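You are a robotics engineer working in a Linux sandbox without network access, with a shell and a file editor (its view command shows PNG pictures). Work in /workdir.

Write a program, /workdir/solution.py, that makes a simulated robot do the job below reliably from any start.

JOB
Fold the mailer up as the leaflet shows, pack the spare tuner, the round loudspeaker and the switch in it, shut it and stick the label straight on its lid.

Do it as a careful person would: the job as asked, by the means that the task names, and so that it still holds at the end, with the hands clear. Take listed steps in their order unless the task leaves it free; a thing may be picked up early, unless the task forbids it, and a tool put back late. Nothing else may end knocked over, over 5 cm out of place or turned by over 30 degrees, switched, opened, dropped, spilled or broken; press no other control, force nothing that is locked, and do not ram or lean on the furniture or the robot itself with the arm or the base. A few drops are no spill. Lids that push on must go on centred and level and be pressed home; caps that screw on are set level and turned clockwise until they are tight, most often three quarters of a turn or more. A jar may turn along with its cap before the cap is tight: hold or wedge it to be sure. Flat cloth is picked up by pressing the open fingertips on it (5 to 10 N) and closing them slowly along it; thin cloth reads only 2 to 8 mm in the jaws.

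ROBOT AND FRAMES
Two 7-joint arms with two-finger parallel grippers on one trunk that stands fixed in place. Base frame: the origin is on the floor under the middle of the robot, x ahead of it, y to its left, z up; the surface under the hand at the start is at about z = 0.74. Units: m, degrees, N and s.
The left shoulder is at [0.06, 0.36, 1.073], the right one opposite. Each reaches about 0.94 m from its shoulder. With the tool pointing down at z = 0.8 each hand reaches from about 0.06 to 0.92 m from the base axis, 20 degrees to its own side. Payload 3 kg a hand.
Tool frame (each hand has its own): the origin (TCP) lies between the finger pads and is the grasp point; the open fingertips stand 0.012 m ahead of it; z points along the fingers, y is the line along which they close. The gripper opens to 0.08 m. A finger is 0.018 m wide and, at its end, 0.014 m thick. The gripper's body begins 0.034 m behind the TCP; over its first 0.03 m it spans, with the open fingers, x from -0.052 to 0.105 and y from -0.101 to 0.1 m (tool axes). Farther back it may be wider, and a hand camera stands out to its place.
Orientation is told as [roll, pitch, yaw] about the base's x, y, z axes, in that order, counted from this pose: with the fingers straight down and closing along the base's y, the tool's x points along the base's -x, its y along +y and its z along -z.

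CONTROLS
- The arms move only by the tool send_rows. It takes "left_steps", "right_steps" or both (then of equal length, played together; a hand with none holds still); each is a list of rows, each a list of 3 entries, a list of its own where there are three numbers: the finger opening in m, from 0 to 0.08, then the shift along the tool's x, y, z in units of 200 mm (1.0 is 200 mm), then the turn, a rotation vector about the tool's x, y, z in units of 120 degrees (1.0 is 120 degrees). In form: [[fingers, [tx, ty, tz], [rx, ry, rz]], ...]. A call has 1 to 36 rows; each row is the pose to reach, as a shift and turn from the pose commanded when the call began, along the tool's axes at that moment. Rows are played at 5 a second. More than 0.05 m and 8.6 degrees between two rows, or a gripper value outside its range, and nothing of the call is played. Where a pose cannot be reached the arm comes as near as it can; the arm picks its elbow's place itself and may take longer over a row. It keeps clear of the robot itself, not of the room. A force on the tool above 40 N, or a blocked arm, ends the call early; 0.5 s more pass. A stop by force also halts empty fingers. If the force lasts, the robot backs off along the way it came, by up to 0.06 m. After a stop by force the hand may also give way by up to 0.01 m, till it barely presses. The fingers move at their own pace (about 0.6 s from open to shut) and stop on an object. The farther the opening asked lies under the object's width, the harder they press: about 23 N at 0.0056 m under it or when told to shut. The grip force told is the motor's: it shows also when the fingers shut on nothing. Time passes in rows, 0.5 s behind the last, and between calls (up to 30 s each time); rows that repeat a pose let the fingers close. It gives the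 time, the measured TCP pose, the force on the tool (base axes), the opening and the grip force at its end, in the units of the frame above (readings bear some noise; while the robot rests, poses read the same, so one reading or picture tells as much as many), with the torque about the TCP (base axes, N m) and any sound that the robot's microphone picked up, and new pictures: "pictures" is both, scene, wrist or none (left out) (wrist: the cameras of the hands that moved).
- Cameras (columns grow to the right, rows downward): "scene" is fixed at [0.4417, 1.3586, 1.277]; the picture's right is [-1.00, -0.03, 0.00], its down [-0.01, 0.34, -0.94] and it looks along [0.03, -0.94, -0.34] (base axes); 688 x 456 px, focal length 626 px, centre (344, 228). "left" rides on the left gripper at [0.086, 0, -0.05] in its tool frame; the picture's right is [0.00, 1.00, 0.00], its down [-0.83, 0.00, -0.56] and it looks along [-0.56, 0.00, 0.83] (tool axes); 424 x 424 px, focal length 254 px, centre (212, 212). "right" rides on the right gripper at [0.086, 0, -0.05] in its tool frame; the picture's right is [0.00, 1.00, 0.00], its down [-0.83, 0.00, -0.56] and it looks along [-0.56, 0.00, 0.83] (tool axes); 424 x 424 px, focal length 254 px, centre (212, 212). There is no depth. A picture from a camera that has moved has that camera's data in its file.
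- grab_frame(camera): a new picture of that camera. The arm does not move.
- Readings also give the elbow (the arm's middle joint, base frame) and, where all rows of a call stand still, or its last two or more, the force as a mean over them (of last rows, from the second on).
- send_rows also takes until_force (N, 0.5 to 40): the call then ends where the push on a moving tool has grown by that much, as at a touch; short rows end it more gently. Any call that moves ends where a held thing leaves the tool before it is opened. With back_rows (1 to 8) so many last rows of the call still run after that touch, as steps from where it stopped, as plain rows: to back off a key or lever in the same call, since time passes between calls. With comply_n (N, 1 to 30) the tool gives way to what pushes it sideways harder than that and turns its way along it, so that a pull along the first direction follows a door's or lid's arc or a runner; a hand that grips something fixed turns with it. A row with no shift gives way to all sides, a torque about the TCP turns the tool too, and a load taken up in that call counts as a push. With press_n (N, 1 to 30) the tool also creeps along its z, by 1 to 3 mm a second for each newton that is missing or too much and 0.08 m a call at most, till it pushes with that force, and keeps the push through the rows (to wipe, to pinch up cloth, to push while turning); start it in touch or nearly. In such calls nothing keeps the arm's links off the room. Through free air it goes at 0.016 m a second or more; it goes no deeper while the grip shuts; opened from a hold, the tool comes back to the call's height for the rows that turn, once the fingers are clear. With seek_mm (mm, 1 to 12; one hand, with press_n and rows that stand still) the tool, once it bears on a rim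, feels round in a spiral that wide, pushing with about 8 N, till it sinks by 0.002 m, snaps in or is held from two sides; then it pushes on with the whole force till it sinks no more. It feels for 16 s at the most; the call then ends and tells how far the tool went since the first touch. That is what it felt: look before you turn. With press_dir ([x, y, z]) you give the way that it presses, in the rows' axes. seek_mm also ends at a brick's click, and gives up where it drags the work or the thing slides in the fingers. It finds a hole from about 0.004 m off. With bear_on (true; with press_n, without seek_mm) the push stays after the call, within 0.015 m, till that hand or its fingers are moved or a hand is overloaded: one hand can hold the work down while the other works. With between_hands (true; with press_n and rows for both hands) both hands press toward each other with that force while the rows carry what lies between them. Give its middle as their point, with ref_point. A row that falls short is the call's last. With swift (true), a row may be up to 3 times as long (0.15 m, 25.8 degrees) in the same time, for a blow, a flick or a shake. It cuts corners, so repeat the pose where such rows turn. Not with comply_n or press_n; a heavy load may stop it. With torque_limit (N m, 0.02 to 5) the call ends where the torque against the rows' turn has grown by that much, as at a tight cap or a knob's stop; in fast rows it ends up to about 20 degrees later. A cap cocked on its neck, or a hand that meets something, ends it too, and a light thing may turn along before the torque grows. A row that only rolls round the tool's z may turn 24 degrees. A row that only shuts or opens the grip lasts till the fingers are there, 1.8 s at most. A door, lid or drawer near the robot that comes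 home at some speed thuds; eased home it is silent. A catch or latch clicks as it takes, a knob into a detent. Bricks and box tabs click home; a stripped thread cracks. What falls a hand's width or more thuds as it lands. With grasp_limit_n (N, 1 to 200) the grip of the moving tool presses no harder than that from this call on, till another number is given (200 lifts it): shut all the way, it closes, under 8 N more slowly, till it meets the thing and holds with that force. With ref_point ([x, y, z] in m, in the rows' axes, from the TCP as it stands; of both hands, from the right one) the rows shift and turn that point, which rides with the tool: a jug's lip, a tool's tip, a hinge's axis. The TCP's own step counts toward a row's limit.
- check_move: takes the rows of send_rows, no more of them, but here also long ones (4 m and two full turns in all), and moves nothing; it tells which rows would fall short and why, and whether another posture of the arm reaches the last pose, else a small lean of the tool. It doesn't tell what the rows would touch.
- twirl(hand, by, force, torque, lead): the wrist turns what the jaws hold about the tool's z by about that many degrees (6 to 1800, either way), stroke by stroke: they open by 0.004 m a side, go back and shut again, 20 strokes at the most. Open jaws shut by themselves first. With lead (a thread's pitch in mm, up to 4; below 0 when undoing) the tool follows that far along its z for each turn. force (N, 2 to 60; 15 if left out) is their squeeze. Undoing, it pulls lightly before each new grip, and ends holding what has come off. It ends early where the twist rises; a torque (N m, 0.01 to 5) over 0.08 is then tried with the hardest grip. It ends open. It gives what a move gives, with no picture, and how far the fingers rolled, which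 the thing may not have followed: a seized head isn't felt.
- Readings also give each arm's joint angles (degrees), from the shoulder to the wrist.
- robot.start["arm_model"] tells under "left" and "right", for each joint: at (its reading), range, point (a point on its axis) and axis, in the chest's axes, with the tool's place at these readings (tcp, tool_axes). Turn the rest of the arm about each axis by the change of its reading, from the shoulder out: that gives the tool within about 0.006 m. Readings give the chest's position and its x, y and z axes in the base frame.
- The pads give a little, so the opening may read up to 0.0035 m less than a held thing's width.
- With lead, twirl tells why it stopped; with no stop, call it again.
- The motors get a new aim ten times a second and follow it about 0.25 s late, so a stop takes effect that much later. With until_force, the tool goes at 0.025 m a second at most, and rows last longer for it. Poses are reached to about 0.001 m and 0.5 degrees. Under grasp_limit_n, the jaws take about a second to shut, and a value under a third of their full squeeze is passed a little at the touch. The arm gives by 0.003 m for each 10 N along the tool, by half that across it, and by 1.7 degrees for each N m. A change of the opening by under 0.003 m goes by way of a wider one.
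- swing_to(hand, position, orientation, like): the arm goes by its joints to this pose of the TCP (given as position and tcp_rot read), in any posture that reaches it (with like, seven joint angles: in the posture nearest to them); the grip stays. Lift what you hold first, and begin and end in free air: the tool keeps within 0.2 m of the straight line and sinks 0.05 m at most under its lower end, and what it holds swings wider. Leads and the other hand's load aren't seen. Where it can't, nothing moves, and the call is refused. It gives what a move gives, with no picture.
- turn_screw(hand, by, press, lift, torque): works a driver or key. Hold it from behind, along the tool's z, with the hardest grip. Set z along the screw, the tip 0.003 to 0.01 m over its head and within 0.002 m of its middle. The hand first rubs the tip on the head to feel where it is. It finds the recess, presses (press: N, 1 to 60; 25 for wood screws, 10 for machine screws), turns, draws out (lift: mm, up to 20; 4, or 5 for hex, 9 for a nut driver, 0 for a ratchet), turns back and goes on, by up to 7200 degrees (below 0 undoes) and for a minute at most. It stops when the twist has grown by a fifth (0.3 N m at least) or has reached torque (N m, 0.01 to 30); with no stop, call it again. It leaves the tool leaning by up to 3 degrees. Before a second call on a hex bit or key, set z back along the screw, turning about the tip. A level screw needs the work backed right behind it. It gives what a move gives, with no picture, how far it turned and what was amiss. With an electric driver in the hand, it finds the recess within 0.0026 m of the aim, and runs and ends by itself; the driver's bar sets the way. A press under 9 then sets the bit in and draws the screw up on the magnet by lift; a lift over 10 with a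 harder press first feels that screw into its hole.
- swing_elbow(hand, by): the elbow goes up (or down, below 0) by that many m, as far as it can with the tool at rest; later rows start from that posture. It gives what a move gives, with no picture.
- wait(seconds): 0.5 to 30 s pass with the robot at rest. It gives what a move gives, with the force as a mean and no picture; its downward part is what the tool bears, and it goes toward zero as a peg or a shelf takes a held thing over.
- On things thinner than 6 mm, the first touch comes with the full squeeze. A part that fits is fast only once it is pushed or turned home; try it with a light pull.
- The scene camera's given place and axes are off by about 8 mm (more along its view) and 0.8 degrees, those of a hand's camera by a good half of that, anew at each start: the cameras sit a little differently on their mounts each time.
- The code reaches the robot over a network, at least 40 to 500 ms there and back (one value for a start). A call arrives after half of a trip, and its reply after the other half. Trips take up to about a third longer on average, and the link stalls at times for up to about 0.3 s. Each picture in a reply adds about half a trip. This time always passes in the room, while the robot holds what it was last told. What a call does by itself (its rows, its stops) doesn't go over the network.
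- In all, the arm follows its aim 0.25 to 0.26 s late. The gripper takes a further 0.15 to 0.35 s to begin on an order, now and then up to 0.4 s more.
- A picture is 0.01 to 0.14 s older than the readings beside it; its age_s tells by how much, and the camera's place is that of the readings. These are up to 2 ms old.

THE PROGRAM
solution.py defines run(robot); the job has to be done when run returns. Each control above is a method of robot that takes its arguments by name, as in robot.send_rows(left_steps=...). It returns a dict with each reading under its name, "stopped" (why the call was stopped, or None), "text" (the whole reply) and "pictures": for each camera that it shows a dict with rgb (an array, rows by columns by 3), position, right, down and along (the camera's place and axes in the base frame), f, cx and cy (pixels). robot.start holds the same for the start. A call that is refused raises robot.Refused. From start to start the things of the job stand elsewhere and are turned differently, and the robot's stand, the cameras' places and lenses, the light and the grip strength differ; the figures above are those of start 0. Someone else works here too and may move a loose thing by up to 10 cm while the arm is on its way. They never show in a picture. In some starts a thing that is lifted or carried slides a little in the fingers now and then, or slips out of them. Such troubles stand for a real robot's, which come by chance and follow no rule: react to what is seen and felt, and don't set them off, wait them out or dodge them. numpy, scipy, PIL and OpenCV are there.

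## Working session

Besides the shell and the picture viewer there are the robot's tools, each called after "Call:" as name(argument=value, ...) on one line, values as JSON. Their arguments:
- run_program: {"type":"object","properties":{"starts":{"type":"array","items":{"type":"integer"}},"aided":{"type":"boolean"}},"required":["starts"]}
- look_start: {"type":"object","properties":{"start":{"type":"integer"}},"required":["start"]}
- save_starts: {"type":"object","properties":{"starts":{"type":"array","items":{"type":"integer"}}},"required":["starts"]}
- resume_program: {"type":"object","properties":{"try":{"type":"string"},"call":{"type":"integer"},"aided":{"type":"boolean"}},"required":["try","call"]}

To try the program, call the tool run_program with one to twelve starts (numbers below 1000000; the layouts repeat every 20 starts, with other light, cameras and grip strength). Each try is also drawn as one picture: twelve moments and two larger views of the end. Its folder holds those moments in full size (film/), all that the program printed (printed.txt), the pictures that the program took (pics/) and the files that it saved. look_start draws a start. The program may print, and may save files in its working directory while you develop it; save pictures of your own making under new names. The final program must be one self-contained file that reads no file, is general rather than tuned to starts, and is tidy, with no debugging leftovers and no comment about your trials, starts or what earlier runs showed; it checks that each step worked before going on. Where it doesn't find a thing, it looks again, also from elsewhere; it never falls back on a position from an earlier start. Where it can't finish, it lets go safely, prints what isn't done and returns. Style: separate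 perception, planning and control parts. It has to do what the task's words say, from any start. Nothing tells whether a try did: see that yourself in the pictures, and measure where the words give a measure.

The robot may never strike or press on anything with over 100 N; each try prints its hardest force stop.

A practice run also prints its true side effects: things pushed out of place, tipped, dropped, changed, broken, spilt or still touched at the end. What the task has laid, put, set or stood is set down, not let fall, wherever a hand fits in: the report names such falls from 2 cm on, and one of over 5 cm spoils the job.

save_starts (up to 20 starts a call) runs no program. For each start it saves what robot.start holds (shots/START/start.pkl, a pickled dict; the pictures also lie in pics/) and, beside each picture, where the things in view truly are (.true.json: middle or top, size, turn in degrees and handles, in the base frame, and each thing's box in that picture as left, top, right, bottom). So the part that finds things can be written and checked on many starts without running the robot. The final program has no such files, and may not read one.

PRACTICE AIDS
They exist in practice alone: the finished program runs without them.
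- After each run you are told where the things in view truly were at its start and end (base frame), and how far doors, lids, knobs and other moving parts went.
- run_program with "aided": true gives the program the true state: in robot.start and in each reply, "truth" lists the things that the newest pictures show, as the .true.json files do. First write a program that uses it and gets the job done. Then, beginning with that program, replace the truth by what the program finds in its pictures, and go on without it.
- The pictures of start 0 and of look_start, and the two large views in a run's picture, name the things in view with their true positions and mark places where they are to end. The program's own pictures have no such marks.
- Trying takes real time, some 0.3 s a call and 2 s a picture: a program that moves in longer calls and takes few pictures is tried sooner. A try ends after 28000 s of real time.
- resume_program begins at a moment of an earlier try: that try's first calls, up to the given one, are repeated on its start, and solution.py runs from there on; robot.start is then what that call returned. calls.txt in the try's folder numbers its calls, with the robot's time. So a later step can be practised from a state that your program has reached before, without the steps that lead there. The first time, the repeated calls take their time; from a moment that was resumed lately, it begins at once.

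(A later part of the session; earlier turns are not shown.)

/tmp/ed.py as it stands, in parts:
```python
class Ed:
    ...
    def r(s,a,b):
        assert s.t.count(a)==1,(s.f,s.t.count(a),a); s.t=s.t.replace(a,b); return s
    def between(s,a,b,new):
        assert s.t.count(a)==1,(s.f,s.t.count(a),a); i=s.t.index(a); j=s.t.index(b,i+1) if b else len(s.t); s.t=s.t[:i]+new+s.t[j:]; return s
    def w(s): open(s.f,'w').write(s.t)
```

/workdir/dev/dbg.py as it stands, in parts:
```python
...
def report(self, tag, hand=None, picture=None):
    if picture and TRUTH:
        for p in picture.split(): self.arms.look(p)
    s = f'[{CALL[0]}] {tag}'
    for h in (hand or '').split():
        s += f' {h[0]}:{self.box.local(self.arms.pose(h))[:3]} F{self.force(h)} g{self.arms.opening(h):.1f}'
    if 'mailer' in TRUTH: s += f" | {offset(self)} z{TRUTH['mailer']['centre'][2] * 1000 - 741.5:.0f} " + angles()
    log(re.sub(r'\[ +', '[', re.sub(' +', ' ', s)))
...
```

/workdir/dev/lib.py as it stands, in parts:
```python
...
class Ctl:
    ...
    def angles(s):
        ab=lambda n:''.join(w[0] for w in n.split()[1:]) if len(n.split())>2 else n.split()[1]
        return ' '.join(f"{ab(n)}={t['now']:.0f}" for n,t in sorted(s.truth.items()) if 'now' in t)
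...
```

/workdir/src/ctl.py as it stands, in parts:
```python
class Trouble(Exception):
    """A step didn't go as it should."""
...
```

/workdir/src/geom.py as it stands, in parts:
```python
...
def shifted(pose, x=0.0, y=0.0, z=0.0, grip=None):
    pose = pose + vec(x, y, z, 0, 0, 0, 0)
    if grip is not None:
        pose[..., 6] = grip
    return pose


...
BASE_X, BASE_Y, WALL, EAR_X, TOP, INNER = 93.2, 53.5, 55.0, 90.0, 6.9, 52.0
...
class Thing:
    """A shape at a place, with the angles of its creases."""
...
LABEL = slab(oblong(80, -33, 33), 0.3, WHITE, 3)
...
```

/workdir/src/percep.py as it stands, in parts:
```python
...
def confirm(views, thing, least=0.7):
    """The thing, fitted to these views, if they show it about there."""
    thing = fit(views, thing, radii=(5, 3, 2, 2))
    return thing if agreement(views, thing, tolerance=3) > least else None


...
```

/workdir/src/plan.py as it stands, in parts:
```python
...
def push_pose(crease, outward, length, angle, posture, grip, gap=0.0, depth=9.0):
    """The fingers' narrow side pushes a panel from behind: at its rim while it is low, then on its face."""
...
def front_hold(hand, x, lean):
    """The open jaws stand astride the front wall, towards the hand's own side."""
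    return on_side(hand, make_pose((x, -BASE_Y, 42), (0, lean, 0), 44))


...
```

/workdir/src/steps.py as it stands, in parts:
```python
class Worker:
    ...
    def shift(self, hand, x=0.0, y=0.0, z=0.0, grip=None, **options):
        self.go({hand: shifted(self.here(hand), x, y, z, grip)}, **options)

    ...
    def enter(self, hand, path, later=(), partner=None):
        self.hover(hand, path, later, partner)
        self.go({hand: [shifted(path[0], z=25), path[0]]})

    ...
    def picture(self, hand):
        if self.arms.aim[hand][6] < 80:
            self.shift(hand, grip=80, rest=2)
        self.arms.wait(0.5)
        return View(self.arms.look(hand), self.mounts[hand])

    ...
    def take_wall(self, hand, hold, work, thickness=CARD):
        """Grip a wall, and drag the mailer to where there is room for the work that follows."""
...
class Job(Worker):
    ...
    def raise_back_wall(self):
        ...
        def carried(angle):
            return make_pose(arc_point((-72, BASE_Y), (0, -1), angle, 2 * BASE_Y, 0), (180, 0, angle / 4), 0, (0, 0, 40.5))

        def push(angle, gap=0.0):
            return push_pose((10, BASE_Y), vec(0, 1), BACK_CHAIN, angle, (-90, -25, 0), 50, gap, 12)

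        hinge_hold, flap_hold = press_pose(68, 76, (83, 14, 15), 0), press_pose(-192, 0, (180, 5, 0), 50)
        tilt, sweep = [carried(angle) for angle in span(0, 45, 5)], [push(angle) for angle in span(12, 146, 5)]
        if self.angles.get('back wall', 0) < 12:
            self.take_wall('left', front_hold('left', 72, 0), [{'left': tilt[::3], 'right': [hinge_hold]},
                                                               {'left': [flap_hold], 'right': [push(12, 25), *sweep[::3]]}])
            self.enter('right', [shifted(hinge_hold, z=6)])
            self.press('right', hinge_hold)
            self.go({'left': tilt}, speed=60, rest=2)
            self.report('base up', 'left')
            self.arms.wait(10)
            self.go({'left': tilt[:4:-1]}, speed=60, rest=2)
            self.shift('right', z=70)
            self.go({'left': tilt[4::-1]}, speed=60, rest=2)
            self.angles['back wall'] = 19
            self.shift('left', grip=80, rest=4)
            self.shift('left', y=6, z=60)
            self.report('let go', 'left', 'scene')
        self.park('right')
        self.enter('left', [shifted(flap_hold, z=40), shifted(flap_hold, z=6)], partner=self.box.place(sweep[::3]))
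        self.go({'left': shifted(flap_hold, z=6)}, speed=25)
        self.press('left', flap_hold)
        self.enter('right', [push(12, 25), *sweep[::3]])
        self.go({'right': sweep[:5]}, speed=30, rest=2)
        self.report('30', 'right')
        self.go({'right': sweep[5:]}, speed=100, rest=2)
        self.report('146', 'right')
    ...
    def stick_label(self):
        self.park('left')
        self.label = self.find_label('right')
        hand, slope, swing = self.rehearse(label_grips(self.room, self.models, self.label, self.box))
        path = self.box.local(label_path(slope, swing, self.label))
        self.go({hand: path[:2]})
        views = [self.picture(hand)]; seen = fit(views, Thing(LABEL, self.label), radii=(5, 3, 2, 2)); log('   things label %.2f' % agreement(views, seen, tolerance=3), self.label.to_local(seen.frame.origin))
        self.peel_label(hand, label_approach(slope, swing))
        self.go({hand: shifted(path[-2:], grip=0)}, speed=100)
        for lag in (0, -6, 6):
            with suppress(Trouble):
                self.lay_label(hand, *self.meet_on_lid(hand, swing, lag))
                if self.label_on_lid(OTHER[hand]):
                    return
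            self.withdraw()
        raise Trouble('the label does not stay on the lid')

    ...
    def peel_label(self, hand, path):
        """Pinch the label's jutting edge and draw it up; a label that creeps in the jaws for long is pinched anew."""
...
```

```bash
cd /workdir; cat src/ctl.py; cat dev/t1.py; cat dev/ed.py; cat dev/sum.sh; cat dev/lg.sh
```

```text
class Trouble(Exception):
    """A step didn't go as it should."""


class Arms:
    """Drives both arms along paths of poses in the base frame and keeps track of their aims."""

    def __init__(self, robot):
        self.robot = robot
        self.reading = robot.start
        self.clicks = 0
        self.aim = {}
        for hand in HANDS:
            self.aim[hand] = self.pose(hand)

    def note(self, reply):
        if 'left_position' in reply:
            self.reading = reply
        self.clicks += str(reply.get('heard', '')).count('click')
        return reply

    def pose(self, hand):
        """The measured pose."""
        point = vec(*self.reading[hand + '_position']) * 1000
        level = Rotation.from_euler('xyz', self.reading[hand + '_tcp_rot'], degrees=True)
        posture = (level * Rotation.from_euler('z', 180, degrees=True)).as_euler('ZYX', degrees=True)
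        known = hand in self.aim
        posture[0] = wrap(posture[0], self.aim[hand][3] if known else wrist_middle(hand, point))
        return np.r_[point, posture, self.aim[hand][6] if known else min(80.0, self.opening(hand))]

    def opening(self, hand):
        return self.reading[hand + '_gripper_width'] * 1000

    def force(self, hand):
        return vec(*self.reading.get(hand + '_mean force', self.reading[hand + '_ft_force']))

    def rows(self, paths, speed, spin):
        """Each hand's poses at five a second; the hands pass their waypoints together."""
        now = {hand: self.aim[hand] for hand in paths}
        rows = {hand: [] for hand in paths}
        for k in range(max(len(path) for path in paths.values())):
            goal, count = {}, 1
            for hand, path in paths.items():
                goal[hand] = path[min(k, len(path) - 1)].copy()
                goal[hand][3] = wrap(goal[hand][3], now[hand][3])
                step = goal[hand] - now[hand]
                seconds = max(np.linalg.norm(step[:3]) / speed, np.linalg.norm(step[3:6]) / spin)
                count = max(count, int(np.ceil(5 * seconds - 1e-6)))
            for hand in paths:
                part = np.linspace(now[hand], goal[hand], count + 1)[1:]
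                part[:, 6] = goal[hand][6]
                rows[hand].extend(part)
            now = goal
        return rows

    def steps(self, hand, rows):
        start, axes = self.aim[hand][:3], tool_axes(self.aim[hand][3:6])
        return [[float(row[6]) / 1000, (axes.T @ (row[:3] - start) / 200).tolist(),
                 (Rotation.from_matrix(axes.T @ tool_axes(row[3:6])).as_rotvec(degrees=True) / 120).tolist()]
                for row in rows]

    def move(self, paths, speed=200.0, spin=35.0, rest=0, **options):
        """Play the hands' paths together; tell why the move was stopped, or None. A slow move goes on after a jolt."""
        paths = {hand: np.atleast_2d(np.array(path, float)) for hand, path in paths.items()}
        rows = {hand: part + part[-1:] * rest for hand, part in self.rows(paths, speed, spin).items()}
        jolts = 2 if speed <= 60 else 0
        while (count := min(36, *map(len, rows.values()))):
            while any(np.abs(part[count - 1] - self.aim[hand])[3:6].sum() > 160 for hand, part in rows.items()):
                count -= 1
            steps = {hand + '_steps': self.steps(hand, part[:count]) for hand, part in rows.items()}
            reply = self.note(self.robot.send_rows(**steps, **options))
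            stopped = reply['stopped'] or next((key for key in reply if 'out of reach' in key), '')
            row = re.search(r'row (\d+)', stopped)
            count = min(count, int(row[1])) if row else count
            self.aim.update({hand: part[count - 1].copy() for hand, part in rows.items()})
            if not stopped:
                rows = {hand: part[count:] for hand, part in rows.items()}
                continue
            jolted = 'passed its limit' in stopped
            paths = {hand: [self.pose(hand), *part[count - 1:]] for hand, part in rows.items()}
            for hand in HANDS:
                if jolted and hand not in rows and np.linalg.norm((self.aim[hand] - self.pose(hand))[:3]) > 2:
                    paths[hand] = [self.aim[hand]]
            self.aim.update({hand: self.pose(hand) for hand in paths})
            if not ('left the tool' in stopped or jolted and jolts):
                return stopped
            jolts -= jolted
            rows = self.rows(paths, min(speed, 15) if jolted else speed, spin)
        return None

    def can_follow(self, hand, path):
        for speed in (125, 250, 500):
            rows = self.rows({hand: np.array(path)}, speed, 0.3 * speed)[hand]
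            if len(rows) <= 36:
                break
        reply = self.robot.check_move(**{hand + '_steps': self.steps(hand, rows[:36])})
        if 'short' in reply['text']: log('   check', hand, reply['text'][:260])
        return 'would fall short' not in reply['text']

    def wait(self, seconds):
        for part in np.diff(span(0, seconds, 30)):
            self.note(self.robot.wait(seconds=float(part)))

    def look(self, camera):
        return self.note(self.robot.grab_frame(camera=camera))['pictures'][camera]

    def joints(self, hand):
        return np.array(self.reading[hand + '_joint angles'])

    def swing(self, hand, pose, joints):
        """Go by the joints to a pose, in the posture nearest to these angles; tell whether there was a way."""
        level = Rotation.from_euler('ZYX', pose[3:6], degrees=True) * Rotation.from_euler('z', 180, degrees=True)
        try:
            reply = self.note(self.robot.swing_to(hand=hand, position=(pose[:3] / 1000).tolist(), like=joints.tolist(),
                                                  orientation=level.as_euler('xyz', degrees=True).tolist()))
        except self.robot.Refused as refusal:
            log('   refused', hand, str(refusal)[:150])
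            return False
        self.aim[hand] = np.r_[pose[:6], self.aim[hand][6]]
        if reply['stopped']:
            self.aim[hand] = self.pose(hand)
            raise Trouble(reply['stopped'])
        return True
def run(robot):
    job = begin(robot); steps = job.steps(); names = [s[0] for s in steps]
    try:
        if not STATE:
            job.survey()
            if TRUTH: log('   survey', offset(job))
        for s in steps[names.index(STATE['name']) if STATE else 0:]:
            mark(job, s[0])
            if UNTIL and UNTIL in s[0]: return
            job.attempt(*s)
        mark(job, 'end')
    except Trouble as e:
        log('GAVE UP', e)
    job.retreat()
class Ed:
    def __init__(s,n): s.f=f'/workdir/{n}' if '/' in n else f'/workdir/src/{n}.py'; s.t=open(s.f).read()
    def r(s,a,b):
        assert s.t.count(a)==1,(s.f,s.t.count(a),a); s.t=s.t.replace(a,b); return s
    def between(s,a,b,new):
        assert s.t.count(a)==1,(s.f,s.t.count(a),a); i=s.t.index(a); j=s.t.index(b,i+1) if b else len(s.t); s.t=s.t[:i]+new+s.t[j:]; return s
    def w(s): open(s.f,'w').write(s.t)
# sum.sh run [pattern]
for x in /workdir/runs/$1*; do echo "#### $(basename $x)"; grep -E "${2:-BAD|TROUBLE|GAVE|check|  #|clicks [01]|dabbed|laid}" $x/log.txt | grep -v "held thing left\|heard\|# [0-9]* hardest\|changed by as much" | sed 's/ \+/ /g; s/the force on the tool passed its limit at 40 N.*measured one/40N/; s/approached as far as the arm can//' | cut -c1-${W:-170} | head -${N:-14}; tail -n 5 $x/printed.txt | grep -A5 -i "error\|Traceback"; done
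# lg.sh dir from-title [n lines]
grep -v "place \[\|# [0-9]* hardest" /workdir/runs/$1/log.txt | sed 's/ \+/ /g; s/the force on the tool passed its limit at 40 N.*measured one/40N/; s/approached as far as the arm can//; s/; the commanded pose.*//' | sed -n "/== $2/,\$p" | cut -c1-${W:-200} | head -${3:-40}
```

```bash
cd /workdir; W=170 sh dev/lg.sh 090_start38 'raise the back' 44; grep -n -A8 "^def front_hold" src/plan.py; grep -n -A32 "^def best_place" src/plan.py
```

```text
== raise the back wall call 108 clock 258.7
[113] gripped l:[-71.1 -54.6 43. ] F[0.2 0.2 0.1] g2.5 | d(1.5,-1.0,0.0) z0 fw=90
[114] dragged l:[-73.3 -53.1 42.9] F[-1.5 0.2 2.7] g2.5 | d(-0.6,1.0,0.3) z0 fw=90
[120] pressed r:[71.4 78.7 16.9] F[2.5 -3.1 18.5] g0.3 | d(-0.1,0.7,0.3) z-0 fw=90
[121] base up l:[-72.7 -15.3 116.8] F[-0.6 -0.8 -2.5] g2.5 | d(-1.1,19.7,-1.4) z38 bw=42 fw=58
[128] let go l:[-71.6 -47. 103.2] F[-1.2 0.6 -0.6] g79.9 | d(1.5,5.3,-0.2) z18 bw=18 fw=83
 posture left [ -43. -8. 53. 131. 13. 56. -118.] strain 5.8 [0. 0. 0. 0. 0. 0. 0. 0. 0. 0.]
[137] pressed l:[-193.3 -0.4 15.5] F[3.2 -6.8 21.7] g49.6 | d(1.5,-0.3,0.0) z0 bw=18 fw=83
 posture right [12. 44. 13. 61. 10. 92. 52.] strain 10.3 [0. 0.3 9. 0. 0.1 0.6 0.2 0. 0.1 0. ]
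 check right right hand would fall short: row 24, 25 (row 24: the arm would meet the other arm; short by 0.006 m and 0.0 degrees; no clear posture reaches the last pose f
 check right right hand would fall short: row 24, 25 (row 24: the arm would meet the other arm; short by 0.006 m and 0.0 degrees; no clear posture reaches the last pose f
 check right right hand would fall short: row 24, 25 (row 24: the arm would meet the other arm; short by 0.006 m and 0.0 degrees; no clear posture reaches the last pose f
 split right 3
 refused right it found no way there; nothing moved
 split right 2
 refused right it found no way there; nothing moved
 split right 1
 refused right it found no way there; nothing moved
 split right 0
 glide right
 check right right hand would fall short: row 25, 26 (row 25: the arm would meet the other arm; short by 0.007 m and 0.0 degrees; no clear posture reaches the last pose f
TROUBLE the right arm cannot follow its path from any posture [-21.8 34. 27.6 132.6 -31.5 21.7 -88.2] [ 26.9 43.9 -12.4 59.8 26.7 94.9 44.7]
[157] LOCATED 0.95 d(0.1,6.8,2.4) bw=19/19 BAD BOX
 posture left [ -43. -7. 53. 130. 12. 56. -118.] strain 6.8 [0. 0. 0. 0. 0. 0. 0. 0. 0. 0.]
[163] pressed l:[-193. 0.9 15.8] F[2.9 -3.4 17. ] g49.8 | d(0.2,-0.5,1.1) z-0 bw=19 fw=83
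 posture right [ 7. 42. 20. 65. 7. 90. 54.] strain 11.4 [ 0. 0.2 10.3 0. 0.1 0.5 0.2 0. 0.1 0. ]
 check right right hand would fall short: row 24, 25 (row 24: the arm would meet the other arm; short by 0.012 m and 0.0 degrees; no clear posture reaches the last pose f
 check right right hand would fall short: row 24, 25 (row 24: the arm would meet the other arm; short by 0.012 m and 0.0 degrees; no clear posture reaches the last pose f
 check right right hand would fall short: row 24, 25 (row 24: the arm would meet the other arm; short by 0.012 m and 0.0 degrees; no clear posture reaches the last pose f
 split right 3
 refused right it found no way there; nothing moved
 split right 2
 refused right it found no way there; nothing moved
 split right 1
 refused right it found no way there; nothing moved
 split right 0
 glide right
 check right right hand would fall short: row 25, 26 (row 25: the arm would meet the other arm; short by 0.014 m and 0.0 degrees; no clear posture reaches the last pose f
TROUBLE the right arm cannot follow its path from any posture [-22.4 34.7 28.6 131.7 -31.9 22.4 -89.1] [-6.1 47.9 42.7 64.6 -8.8 89.7 61.3]
[183] LOCATED 0.96 d(0.1,6.4,2.4) bw=19/19 BAD BOX
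 posture left [ -43. -7. 53. 130. 12. 57. -118.] strain 6.4 [0. 0. 0. 0. 0. 0. 0. 0. 0. 0.]
[190] pressed l:[-193.4 0.4 15.5] F[3.3 -6.4 21.5] g49.5 | d(-0.1,-0.6,1.1) z0 bw=19 fw=83
 posture right [ 7. 43. 20. 64. 7. 90. 54.] strain 11.9 [ 0. 0.2 10.8 0. 0.1 0.5 0.2 0. 0.1 0. ]
 check right right hand would fall short: row 24, 25 (row 24: the arm would meet the other arm; short by 0.012 m and 0.0 degrees; no clear posture reaches the last pose f
358:def front_hold(hand, x, lean):
359-    """The open jaws stand astride the front wall, towards the hand's own side."""
360-    return on_side(hand, make_pose((x, -BASE_Y, 42), (0, lean, 0), 44))
361-
362-
363-def side_hold(hand):
364-    return on_side(hand, make_pose((BASE_X - 3.5, -28, 42), (-90, 22, 0), 34))
365-
366-
226:def best_place(room, models, start, angles, work, avoid):
227-    """Where there is room for the mailer, and for each stage of the hands' work: {hand: poses}."""
228-    def nearness(place):
229-        return np.exp(-(((places - place) / (50, 60, 1, 15)) ** 2).sum(1))
230-
231-    points = np.concatenate([card_points(angles), *[hand_points(poses) for stage in work for poses in stage.values()]])
232-    points = points[np.unique(np.round(points / 6), axis=0, return_index=True)[1]]
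233-    origins = np.stack(np.meshgrid(span(330, 570, 15), span(-240, 210, 15), TABLE), -1).reshape(-1, 3)
234-    liking = (((origins[:, :2] - (490, 0)) / (150, 250)) ** 2).sum(1) + np.linalg.norm(origins - start.origin, axis=1) / 500
235-    yaws = span(-130, -50, 10)
236-    places = np.concatenate([np.c_[origins, np.full(len(origins), yaw)] for yaw in yaws])
237-    costs = np.concatenate([room.crowding(points, origins, yaw) + liking + ((yaw + 90) / 30) ** 2 for yaw in yaws])
238-    costs += sum(10 * nearness(np.r_[frame.origin, frame.yaw]) for frame in avoid)
239-    shunned, options = np.zeros(len(costs)), []
240-    for _ in range(12):
241-        k = (costs + shunned).argmin()
242-        frame = Frame(places[k, :3], places[k, 3])
243-        strains = [stage_strain(room, models, {hand: frame.place(poses) for hand, poses in stage.items()}) for stage in work]
244-        options.append((costs[k] + sum(strains), frame))
245-        log('     place', places[k], 'cost %.1f' % costs[k], 'crowd %.1f' % room.crowding(points, places[k:k + 1, :3], places[k, 3])[0], np.array(strains))
246-        shunned += sum(strains) * nearness(places[k])
247-        if (costs + shunned).min() > min(cost for cost, _ in options) - 0.6 * sum(map(len, work)):
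248-            break
249-    return min(options, key=lambda option: option[0])[1]
250-
251-
252-def droop(posture, grip):
253-    """How far the fingertips' lowest corner is under their middle."""
254-    return np.abs(tool_axes(posture)[2, :2]) @ (FINGER_X - 1, grip / 2 + 13)
255-
256-
257-def press_pose(x, y, posture, grip, z=CARD):
258-    """The fingertips stand over this place, their lowest corner at this height."""
```

```bash
cd /workdir; cat src/percep.py
```

```text
class View:
    """A hand camera's picture. `mount` is how the camera sits off its told place, and how its blur shifts edges."""

    def __init__(self, picture, mount):
        self.mount = mount
        self.position = 1000 * np.array(picture['position'])
        self.axes = np.array([picture['right'], picture['down'], picture['along']])
        self.lens = np.array([[picture['f'], 0, picture['cx'] - 0.5], [0, picture['f'], picture['cy'] - 0.5], [0, 0, 1]])
        self.rgb = np.float32(picture['rgb'])
        rows, columns = np.indices(self.rgb.shape[:2])
        self.blind = (rows > 280) & (np.abs(columns - picture['cx']) > 90)
        self.blind[[0, -1]] = self.blind[:, [0, -1]] = True

    def camera(self, mount=None):
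        """The projection matrix and the camera's true place."""
        mount = self.mount if mount is None else mount
        return self.lens @ turn(mount[3:6], 1) @ self.axes, self.position + mount[:3] @ self.axes

    def project(self, points, mount=None):
        matrix, position = self.camera(mount)
        scaled = (points - position) @ matrix.T
        return scaled[..., :2] / np.maximum(scaled[..., 2:], 20)

    def ground(self, pixels, height):
        """The points at this height that these pixels show."""
        matrix, position = self.camera()
        rays = np.insert(np.asarray(pixels, float), 2, 1, -1) @ np.linalg.inv(matrix).T
        return position + rays * ((height - position[2]) / rays[..., 2])[..., None]

    def channel(self, blend, blur):
        """A blend of the log colours; not a number where the fingers are."""
        return np.where(self.blind, np.nan, np.log(cv2.GaussianBlur(self.rgb, (0, 0), blur) + 6) @ np.float32(blend))


def sample(image, pixels):
    pixels = np.float32(pixels)
    return cv2.remap(image, pixels[..., 0], pixels[..., 1], cv2.INTER_LINEAR, borderMode=cv2.BORDER_REPLICATE)


def silhouette(view, thing):
    """The rim points on the thing's outline in this view: their indices, their pixels and the outward normals."""
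    pixels = view.project(thing.rims())
    corner = np.clip(pixels.min((0, 1)), -400, 400) - 8
    mask = np.zeros(np.int32(np.clip(pixels.max((0, 1)) - corner + 9, 9, 1200))[::-1], np.uint8)
    for faces in thing.faces():
        lower, upper = np.int32(8 * (view.project(faces) - corner))
        for polygon in (lower, upper, *np.stack([lower, upper, np.roll(upper, 1, 0), np.roll(lower, 1, 0)], 1)):
            cv2.fillPoly(mask, [polygon], 255, shift=3)
    along = pixels[:, 2] - pixels[:, 1]
    normals = along[:, ::-1] * (1, -1) / (np.linalg.norm(along, axis=1, keepdims=True) + 1e-9)
    index, normals = np.tile(np.arange(len(pixels)), 2), np.r_[normals, -normals]
    face = np.int32(((pixels[index, 1] - pixels[index, 0]) * normals).sum(1) > 0)
    probes = pixels[index, face, None] - corner + normals[:, None] * vec(-2, 2.5, 5)[:, None]
    inside, *outside = sample(mask, probes).T > 127
    keep = inside & ~np.any(outside, 0)
    return (index[keep], face[keep]), pixels[index, face][keep], normals[keep]


def search(views, thing, xs, ys, yaws, reach, level=None):
    """The place on this grid at which the thing's outline shows the most contrast, probed `reach` mm to either side."""
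    origins = np.stack(np.meshgrid(xs, ys, thing.frame.origin[2]), -1).reshape(-1, 3)
    if level:
        origins[:, 2] = level(origins)
        origins = origins[np.isfinite(origins[:, 2])]
    scores = np.zeros((len(yaws), len(origins)))
    for view in views:
        index, pixels, normals = silhouette(view, thing)
        points = thing.rims()[index]
        outward = view.ground(pixels + normals, points[:, 2]) - points
        outward *= reach / np.linalg.norm(outward, axis=1, keepdims=True)
        probes = thing.frame.to_local([points - outward, points + outward])[:, ::len(points) // 100 + 1]
        image, (matrix, position) = view.channel(thing.shape.blend, 0.7 + reach / 10), view.camera()
        shifts = np.float32(matrix @ (origins - position).T)
        for k, yaw in enumerate(yaws):
            u, v, w = np.float32(matrix @ yaw_matrix(yaw) @ probes.reshape(-1, 3).T)[..., None] + shifts[:, None]
            w = np.maximum(w, 20)
            inside, outside = np.split(cv2.remap(image, u / w, v / w, cv2.INTER_NEAREST, borderMode=cv2.BORDER_REPLICATE), 2)
            scores[k] += np.nan_to_num(np.clip(inside - outside, -0.4, 0.4)).mean(0)
    k, best = np.unravel_index(scores.argmax(), scores.shape)
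    return Thing(thing.shape, Frame(origins[best], yaws[k]), thing.angles)


def narrow(views, thing, shift, swing, step):
    """Search round the thing's place, so far and by so many degrees to either side."""
    (x, y, _), yaw = thing.frame.origin, thing.frame.yaw
    radius = np.linalg.norm((thing.rims() - thing.frame.origin)[..., :2], axis=2).mean()
    return search(views, thing, span(x - shift, x + shift, step), span(y - shift, y + shift, step),
                  span(yaw - swing, yaw + swing, np.degrees(step / radius)), step)


def edges(view, thing, radius):
    """For the outline's points in sight: their indices, the normals, how far out the edge is, and its contrast."""
    index, pixels, normals = silhouette(view, thing)
    offsets = np.arange(-radius - 3, radius + 3.1, 0.5)
    lines = pixels[:, None] + offsets[:, None] * normals[:, None]
    beside = [lines + side * normals[:, None, ::-1] * (1, -1) for side in (-1.2, 0, 1.2)]
    image = view.channel(thing.shape.blend, 0.7)
    profile = np.mean([sample(image, line) for line in beside], 0)
    colours = np.mean([sample(view.rgb, line) for line in beside], 0)
    contrast = np.nan_to_num(profile[:, 2:-10] - profile[:, 10:-2])
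    rough = (contrast * np.exp(-0.5 * (offsets[6:-6] / (radius + 1)) ** 2)).argmax(1)
    rows, window = np.arange(len(rough))[:, None], rough[:, None] + np.arange(1, 11)
    steep = np.linalg.norm(colours[rows, window + 1] - colours[rows, window], axis=2)
    weight = np.maximum(steep - 0.4 * steep.max(1, keepdims=True), 1e-6) ** 2
    found = (weight * (offsets[window] + 0.25)).sum(1) / weight.sum(1)
    seen = np.isfinite(profile).all(1)
    return ((index[0][seen], index[1][seen]), pixels[seen], normals[seen], found[seen],
            contrast[rows[:, 0], rough][seen])


MOUNT_SPREAD = vec(5, 5, 5, 0.6, 0.6, 0.6, 0.5)


def fit(views, thing, slack=(), calibrate=False, radii=(6, 4, 3, 2, 2)):
    """Move the thing, and bend the creases named in `slack`, till its outline meets the edges in all the views."""
    slack, shape, guess = dict(slack), thing.shape, thing
    mounts = list({id(view.mount): view.mount for view in views}.values()) if calibrate else []
    spread = np.r_[30, 30, 10, list(slack.values()), np.tile(MOUNT_SPREAD, len(mounts))]
    values = np.concatenate([np.zeros(3 + len(slack)), *mounts])

    def unpack(values):
        angles = {name: guess.angles.get(name, 0.0) + change for name, change in zip(slack, values[3:])}
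        trial = dict(zip(map(id, mounts), values[3 + len(slack):].reshape(-1, len(MOUNT_SPREAD))))
        return Thing(shape, guess.frame.moved(values[0], values[1], 0, values[2]), {**guess.angles, **angles}), trial

    def misfits(values, found):
        thing, trial = unpack(values)
        rims, parts = thing.rims(), []
        for view, (index, pixels, normals, offsets, contrast) in zip(views, found):
            mount = trial.get(id(view.mount), view.mount)
            error = ((view.project(rims[index], mount) - pixels) * normals).sum(1) + mount[6] - offsets
            parts.append(error[contrast > 0.15])
        return np.concatenate([*parts, values / spread])

    for radius in radii:
        found = [edges(view, thing, radius) for view in views]
        values = optimize.least_squares(misfits, values, args=(found,), loss='cauchy', f_scale=radius / 4,
                                        x_scale=spread, diff_step=None, max_nfev=5).x
        thing, trial = unpack(values)
        for mount in mounts:
            mount[:] = trial[id(mount)]
    return thing


def agreement(views, thing, panels=None, tolerance=1.5):
    """Of the outline's points in sight (on these panels), the share that has an edge close by."""
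    close = []
    for view in views:
        index, _, _, offsets, contrast = edges(view, thing, 2)
        chosen = np.isin(thing.shape.owner[index[0]], panels or list(thing.shape.panels))
        close.extend(((np.abs(offsets - view.mount[6]) < tolerance) & (contrast > 0.15))[chosen])
    return sum(close) / (len(close) + 5)


def find_blank(views):
    blank = Thing(BLANK, Frame((450, 0, TABLE), -90))
    blank = search(views, blank, span(250, 700, 10), span(-350, 350, 10), np.arange(0, 360, 5), 10)
    return narrow(views, blank, 12, 5, 4)


def find_board(views):
    board = Thing(BOARD, Frame((500, 350, TABLE), 0))
    board = search(views, board, span(250, 850, 8), span(100, 650, 8), np.arange(0, 180, 5), 8)
    return fit(views, narrow(views, board, 9, 5, 3))


def find_label(views):
    """The label on its feeder; it juts out towards the robot."""
    label = Thing(LABEL, Frame((450, -350, TABLE + FEEDER.thickness), -90))
    label = search(views, label, span(230, 700, 5), span(-620, -50, 5), span(-160, -20, 7), 5)
    return fit(views, narrow(views, label, 6, 7, 2), radii=(4, 3, 2, 2))


def find_leaflet(views):
    leaflet = Thing(LEAFLET, Frame((680, 0, TABLE), -90), {'slab': LEAFLET_SLOPE})
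    leaflet = search(views, leaflet, span(520, 900, 8), span(-320, 320, 10), span(-126, -54, 2), 10)
    return fit(views, narrow(views, leaflet, 12, 2, 4))


def confirm(views, thing, least=0.7):
    """The thing, fitted to these views, if they show it about there."""
    thing = fit(views, thing, radii=(5, 3, 2, 2))
    return thing if agreement(views, thing, tolerance=3) > least else None


def best_bend(views, thing, name):
    """The thing with this crease at the angle that gives its outline the most contrast."""
    images, options = [view.channel(thing.shape.blend, 1.0) for view in views], []
    for angle in range(0, 101, 4):
        bent, score = Thing(thing.shape, thing.frame, {**thing.angles, name: angle}), 0.0
        for view, image in zip(views, images):
            _, pixels, normals = silhouette(view, bent)
            inside, outside = sample(image, [pixels - 3 * normals, pixels + 3 * normals])
            score += np.nansum(np.clip(inside - outside, -0.3, 0.3) - 0.1)
        options.append((score - abs(angle - thing.angles.get(name, 0)) / 100, bent))
    return max(options, key=lambda option: option[0])[1]


def ear_angle(views, mailer, name):
    """An ear that is folded in lies inside the outline, but shows its corrugated rim there; otherwise it counts as flat."""
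    _, _, (way, _), outline = PANELS[name]
    rim = [(way * reach, np.sign(outline[0][1]) * 104, CARD / 2) for reach in span(98, 118, 2)]
    images = [cv2.morphologyEx(np.nan_to_num(view.channel(LIGHT, 0.6)), cv2.MORPH_GRADIENT, np.ones((5, 5))) for view in views]
    options = [(0.25, 0)]
    for angle in range(80, 111, 3):
        points = mailer.frame.to_base(MAILER.bent({name: rim}, {**mailer.angles, name: angle})[name])
        options.append((min(sample(image, view.project(points)[None]).mean() for view, image in zip(views, images)), 95))
    return max(options)[1]


def find_mailer(views, mailer, doubtful):
    """The partly folded mailer: near its last place or, failing that, farther off and with other angles."""
    ears = [name for name in doubtful if name.endswith('ear')]
    doubtful = [name for name in doubtful if name not in ears]
    slack = {name: 5.0 for name in PANELS
             if name in doubtful or mailer.angles.get(name) and not name.endswith(('ear', 'top', 'inner wall'))}
    if 'back wall' in slack:
        slack.update({'lid': 3.0, 'tuck flap': 3.0})
    guesses = [({}, (16, 6, 4)), ({}, (130, 40, 8))]
    guesses += [({name: angle}, (130, 40, 8)) for name in doubtful for angle in (0, 25, 50, 80)]
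    if 'back wall' in doubtful:
        guesses.insert(1, ({'base': 19, 'back wall': 19}, (24, 8, 4)))
    options = []
    for angles, extent in (*guesses, ({}, (260, 90, 9))):
        placed = narrow(views, Thing(MAILER, mailer.frame, {**mailer.angles, **angles}), *extent)
        for guess in (placed, *(best_bend(views, placed, name) for name in doubtful)):
            found = fit(views, guess, slack, radii=(9, 6, 4, 3, 2, 2))
            options.append((agreement(views, found), found))
        if max(score for score, _ in options) > 0.7:
            break
    found = max(options, key=lambda option: option[0])[1]
    found.angles.update({name: ear_angle(views, found, name) for name in ears})
    return found


def confirm_part(views, name, guess):
    """The part about there, in the shape that fits best: as it was thought to lie or, failing that, leaning on something."""
    def score(part):
        return agreement(views, part, tolerance=max(1.5, 520 / np.linalg.norm(views[0].position - part.frame.origin)))

    for slack, least in (({}, 0.7), ({'lift': 8, 'roll': 10, 'pitch': 10}, 0.55)):
        options = [narrow(views, Thing(shape, guess.frame, guess.angles), 6, 10, 2) for shape in PART_SHAPES[name]]
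        part = max((fit(views, option, slack, radii=(5, 3, 2, 2)) for option in options), key=score)
        log('     fit', name, len(slack), '%.2f' % score(part))
        if score(part) > least:
            return part
    return None


def spot_part(views, name, middle, reach, level):
    """Something of a part's shape within reach of a point; `level` tells how high the ground is at given places."""
    part = Thing(PART_SHAPES[name][-1], Frame((*middle[:2], TABLE), 0))
    xs, ys = (span(value - reach, value + reach, 4) for value in middle[:2])
    yaws = [0] if name == 'loudspeaker' else range(0, 180, 10)
    return confirm_part(views, name, search(views, part, xs, ys, yaws, 4, level))


def find_part(views, name, middle, reach, level):
    part = spot_part(views, name, middle, reach, level)
    return along_lever(views, part) if part and name == 'switch' else part


def along_lever(views, switch):
    """The switch with its x axis along its orange lever, if it shows one."""
    ends = switch.frame.to_base([[(way * x, y, 11) for x in range(18, 31) for y in range(-6, 7)] for way in (1, -1)])
    colours = np.nan_to_num([sample(view.channel(ORANGE, 0.7), view.project(ends)) for view in views])
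    ahead, behind = np.percentile(colours, 85, axis=2).mean(0)
    log('   lever %.2f %.2f' % (ahead, behind))
    switch.frame = switch.frame.moved(yaw=180 * (behind > ahead))
    return switch if abs(ahead - behind) > 0.6 else None


def covered_spots(view, box):
    """The square millimetres inside the mailer that have not the card's colour, as points of its frame."""
    grid = np.stack(np.meshgrid(span(-80, 80, 1), span(-49, 49, 1), 12), -1)[:, :, 0]
    colours = sample(view.channel(UNLIKE_CARD, 1), view.project(box.to_base(grid)))
    return grid[colours > np.nanmedian(colours) + 0.35]


def table_edge(views, axis, places, along):
    """Of these places on an axis, the one where the table's red-brown begins."""
    points = np.stack(np.meshgrid(places, along, TABLE, indexing='ij'), -1)[:, :, 0][..., [axis, 1 - axis, 2]]
    step = 10 * np.eye(3)[axis]
    gains = []
    for view in views:
        image = view.channel(RED, 1.2)
        gains.append(sample(image, view.project(points + step)) - sample(image, view.project(points - step)))
    gains = np.nan_to_num(np.clip(np.concatenate(gains, 1), -0.3, 0.3)).sum(1)
    return places[gains.argmax()]
```

```bash
cd /workdir; cat > /tmp/e1.py <<'EOF'
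exec(open('/workdir/dev/ed.py').read())
e=Ed('steps')
e.r("push_pose((10, BASE_Y)","push_pose((30, BASE_Y)")
e.between("        if self.angles.get('back wall', 0) < 12:\n","            self.enter('right', [shifted(hinge_hold, z=6)])",
"""        work = [{'left': tilt[::3], 'right': [hinge_hold]}, {'left': [flap_hold], 'right': [push(12, 25), *sweep[::3]]}]
        started = self.angles.get('back wall', 0) >= 12
        self.take_wall('left', shifted(front_hold('left', 72, 0), grip=70 if started else 44), work[1:] if started else work)
        if not started:
""")
e.r("""            self.shift('left', grip=80, rest=4)
            self.shift('left', y=6, z=60)
            self.report('let go', 'left', 'scene')
""","""        self.shift('left', grip=80, rest=4)
        self.shift('left', y=6, z=60)
        self.report('let go', 'left', 'scene')
""")
e.between("        views = [self.picture(hand)]; seen = fit","        self.peel_label(hand, label_approach",
"""        if not confirm([self.picture(hand)], Thing(LABEL, self.label)):
            raise Trouble('the label has moved')
""")
e.w()
Ed('dev/final.py').r("|if 'short' in reply|views = \\[self.picture\\(hand\\)\\]; seen)","|if 'short' in reply)").w()
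EOF
python /tmp/e1.py; sed -n 1,229p src/geom.py
```

```text
import re
from contextlib import suppress
from functools import partial

import cv2
import numpy as np
from scipy import ndimage, optimize
from scipy.spatial.transform import Rotation

TABLE = 740.0
HANDS = ('left', 'right')
SIDE = {'left': -1, 'right': 1}
OTHER = {'left': 'right', 'right': 'left'}
SHOULDER = {'left': (60.0, 360.0), 'right': (60.0, -360.0)}
FLIP = np.diag([1.0, -1.0, -1.0])


def vec(*values):
    return np.array(values, float)


def sin(degrees):
    return np.sin(np.radians(degrees))


def cos(degrees):
    return np.cos(np.radians(degrees))


def bearing(v):
    return np.degrees(np.arctan2(v[1], v[0]))


def wrap(angle, middle=0.0, period=360.0):
    """The angle, shifted by whole periods to lie nearest to middle."""
    return (angle - middle + period / 2) % period - period / 2 + middle


def span(first, last, step):
    """Evenly spaced values from first to last, at most step apart."""
    return np.linspace(first, last, max(1, int(np.ceil(abs(last - first) / step))) + 1)


def turn(axis, degrees):
    return cv2.Rodrigues(np.asarray(axis, float) * np.radians(degrees))[0]


def yaw_matrix(degrees):
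    return turn((0, 0, 1), degrees)


def tool_axes(posture):
    """Tool axes for (azimuth of the camera's side, pitch towards that side, roll)."""
    return Rotation.from_euler('ZYX', posture, degrees=True).as_matrix() @ FLIP


def posture_of(axes):
    return Rotation.from_matrix(axes @ FLIP).as_euler('ZYX', degrees=True)


def make_pose(point, posture, grip, at=(0, 0, 0)):
    """The pose [x, y, z, azimuth, pitch, roll, grip] that puts the tool's point `at` on `point`."""
    return np.r_[np.asarray(point, float) - tool_axes(posture) @ np.asarray(at, float), posture, grip]


def shifted(pose, x=0.0, y=0.0, z=0.0, grip=None):
    pose = pose + vec(x, y, z, 0, 0, 0, 0)
    if grip is not None:
        pose[..., 6] = grip
    return pose


def swung(pose, pivot, axis, degrees):
    """The pose, turned about an axis through the pivot."""
    rotation = turn(axis, degrees)
    return np.r_[pivot + rotation @ (pose[:3] - pivot), posture_of(rotation @ tool_axes(pose[3:6])), pose[6]]


class Frame:
    """A level frame: an origin and a yaw in the robot's base frame."""

    def __init__(self, origin, yaw):
        self.origin, self.yaw = np.array(origin, float), float(yaw)
        self.axes = yaw_matrix(yaw)

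    def to_base(self, points):
        return np.asarray(points, float) @ self.axes.T + self.origin

    def to_local(self, points):
        return (np.asarray(points, float) - self.origin) @ self.axes

    def place(self, poses):
        """Poses of this frame as poses of the base frame."""
        poses = np.array(poses, float)
        poses[..., :3] = self.to_base(poses[..., :3])
        poses[..., 3] += self.yaw
        return poses

    def moved(self, x=0.0, y=0.0, z=0.0, yaw=0.0):
        """This frame, shifted along its own axes and turned."""
        return Frame(self.to_base((x, y, z)), self.yaw + yaw)

    def local(self, poses):
        poses = np.array(poses, float)
        poses[..., :3] = self.to_local(poses[..., :3])
        poses[..., 3] -= self.yaw
        return poses


# The blank lies in its own frame: origin under the middle of the base, y towards the lid.
CARD = 3.0
BASE_X, BASE_Y, WALL, EAR_X, TOP, INNER = 93.2, 53.5, 55.0, 90.0, 6.9, 52.0
LID_Y, TUCK_Y, TUCK, WING_X = 108.5, 212.0, 48.0, 82.0
SIDE_WALL, LID_TOP = 9.5, 55.5
LABEL_X, LABEL_Y = 40.0, 33.0


def mirrored(half):
    return half + [(-x, y) for x, y in reversed(half) if x]


def panel_table():
    """Per panel: its parent, a point of its crease, the way it extends, and its flat outline."""
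    ear = [(90, 55.3), (134.5, 55.3), (138.5, 59), (138.5, 90), (114, 104.1), (90, 105.6)]
    panels = {
        'base': (None, (0, 53.5), (0, -1), mirrored([(93.2, -53.5), (93.2, 53.5)])),
        'front wall': ('base', (0, -53.5), (0, -1),
                       mirrored([(0, -97), (8, -100), (11, -108), (90, -108), (90, -53.5)])),
        'back wall': ('base', (0, 53.5), (0, 1), mirrored([(90, 53.5), (90, 108.5)])),
        'lid': ('back wall', (0, 108.5), (0, 1), mirrored([(82, 108.5), (82, 212)])),
        'tuck flap': ('lid', (0, 212), (0, 1),
                      mirrored([(76.7, 212), (76.7, 238), (74.3, 249), (66.5, 257), (55.5, 259.8)])),
    }
    for name, s in SIDE.items():
        side = {
            'front ear': ('front wall', 90, [(x, -y) for x, y in ear]),
            'back ear': ('back wall', 90, ear),
            'outer wall': ('base', 93.2, [(93.2, -54.3), (148.2, -54.3), (148.2, 54.3), (93.2, 54.3)]),
            'wall top': (name + ' outer wall', 148.2, [(148.2, -50), (155.1, -50), (155.1, 50), (148.2, 50)]),
            'inner wall': (name + ' wall top', 155.1,
                           [(155.1, -50), (207.4, -47.5), (207.4, 47.5), (155.1, 50)]),
            'lid wing': ('lid', 82, [(82, 112), (90, 113), (97, 116), (104, 122), (112, 131),
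                                     (127.1, 154), (127.1, 188.6), (82, 205)]),
        }
        for part, (parent, crease, outline) in side.items():
            panels[f'{name} {part}'] = (parent, (s * crease, 0), (s, 0), [(s * x, y) for x, y in outline])
    return panels


PANELS = panel_table()


class Shape:
    """Slabs that are hinged to each other, and the blend of log colours in which they stand out."""

    def __init__(self, panels, thickness, blend, spacing, levels=()):
        self.panels, self.thickness, self.blend = panels, thickness, np.float32(blend)
        self.corners, self.rims = {}, {}
        for name, (_, _, _, outline) in panels.items():
            corners, rim = np.array(outline, float), []
            low, high = dict(levels).get(name, (0, thickness))
            for first, last in zip(corners, np.roll(corners, -1, 0)):
                length = np.linalg.norm(last - first)
                count = max(1, round(length / spacing))
                for point in first + np.outer(np.arange(0.5, count) / count, last - first):
                    rim.append([(*point, low), (*point, high), (*point + (last - first) / length, high)])
            self.rims[name] = np.array(rim)
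            self.corners[name] = np.array([[(*point, z) for point in corners] for z in (low, high)])
        self.owner = np.repeat(list(panels), [len(rim) for rim in self.rims.values()])

    def bent(self, points, angles):
        """Each panel's points, where these crease angles put them; a roll, a pitch and a lift apply to the whole."""
        motions = {None: (turn((angles.get('roll', 0), angles.get('pitch', 0), 0), 1), vec(0, 0, angles.get('lift', 0)))}
        for name, (parent, crease, outward, _) in self.panels.items():
            rotation, shift = motions[parent]
            own = turn((outward[1], -outward[0], 0), angles.get(name, 0.0))
            pivot = vec(*crease, self.thickness / 2)
            motions[name] = rotation @ own, shift + rotation @ (pivot - own @ pivot)
        return {name: flat @ motions[name][0].T + motions[name][1] for name, flat in points.items()}


def slab(outline, thickness, blend, spacing):
    return Shape({'slab': (None, (0, 0), (0, 1), outline)}, thickness, blend, spacing)


def solid(blend, *pieces):
    """A rigid shape of upright prisms: each an outline, its lower level and its upper one."""
    return Shape({k: (None, (0, 0), (0, 1), outline) for k, (outline, _, _) in enumerate(pieces)}, 0, blend, 3,
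                 {k: levels for k, (_, *levels) in enumerate(pieces)})


def oblong(width, first, last):
    return mirrored([(width / 2, first), (width / 2, last)])


def disc(radius):
    return [(radius * cos(angle), radius * sin(angle)) for angle in range(0, 360, 12)]


class Thing:
    """A shape at a place, with the angles of its creases."""

    def __init__(self, shape, frame, angles=()):
        self.shape, self.frame, self.angles = shape, frame, dict(angles)

    def rims(self):
        """Along every panel's rim: a point of its lower face, one of its upper face, and the next one there."""
        return self.frame.to_base(np.concatenate(list(self.shape.bent(self.shape.rims, self.angles).values())))

    def faces(self):
        return [self.frame.to_base(faces) for faces in self.shape.bent(self.shape.corners, self.angles).values()]


BRIGHT_TAN, TAN, RED, ORANGE = (-3, 7, -3), (-5, 10.3, -5), (5, -5, 0), (6, -3, -1.5)
LIGHT, WHITE, GREY, DULL, DIM = (0.3, 0.4, 0.3), (0, 0, 1), (-1.5, 0, 1.5), (-4, 3.3, 0.4), (-4.5, 3.3, 0.4)
UNLIKE_CARD, YELLOW = (-4, 3.3, 0.7), (-1.5, 2.5, -1)
BLANK = Shape(PANELS, CARD, BRIGHT_TAN, 6)
MAILER = Shape(PANELS, CARD, TAN, 6)
BOARD = slab(oblong(150, -120, 120), 6, BRIGHT_TAN, 8)
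LABEL = slab(oblong(80, -33, 33), 0.3, WHITE, 3)
FEEDER = slab(oblong(120, -8.4, 109.6), 75, GREY, 6)
LEAFLET, LEAFLET_SLOPE = slab(oblong(420, 0, 328), 2, WHITE, 10), 54.0
TUNER = oblong(59.5, -19.5, 19.5)
# The tuner's sides may mirror the table, so that only its top shows.
PART_SHAPES = {
    'loudspeaker': [solid(DIM, (disc(24), 0, 2), (disc(15.5), 2, 22)), solid(YELLOW, (disc(24.5), 0, 2))],
    'tuner': [solid(DULL, (TUNER, 0, 15)), solid(DULL, (TUNER, 14, 15))],
    'switch': [solid(DULL, (oblong(34.5, -10.7, 10.7), 0, 19))],
}
```

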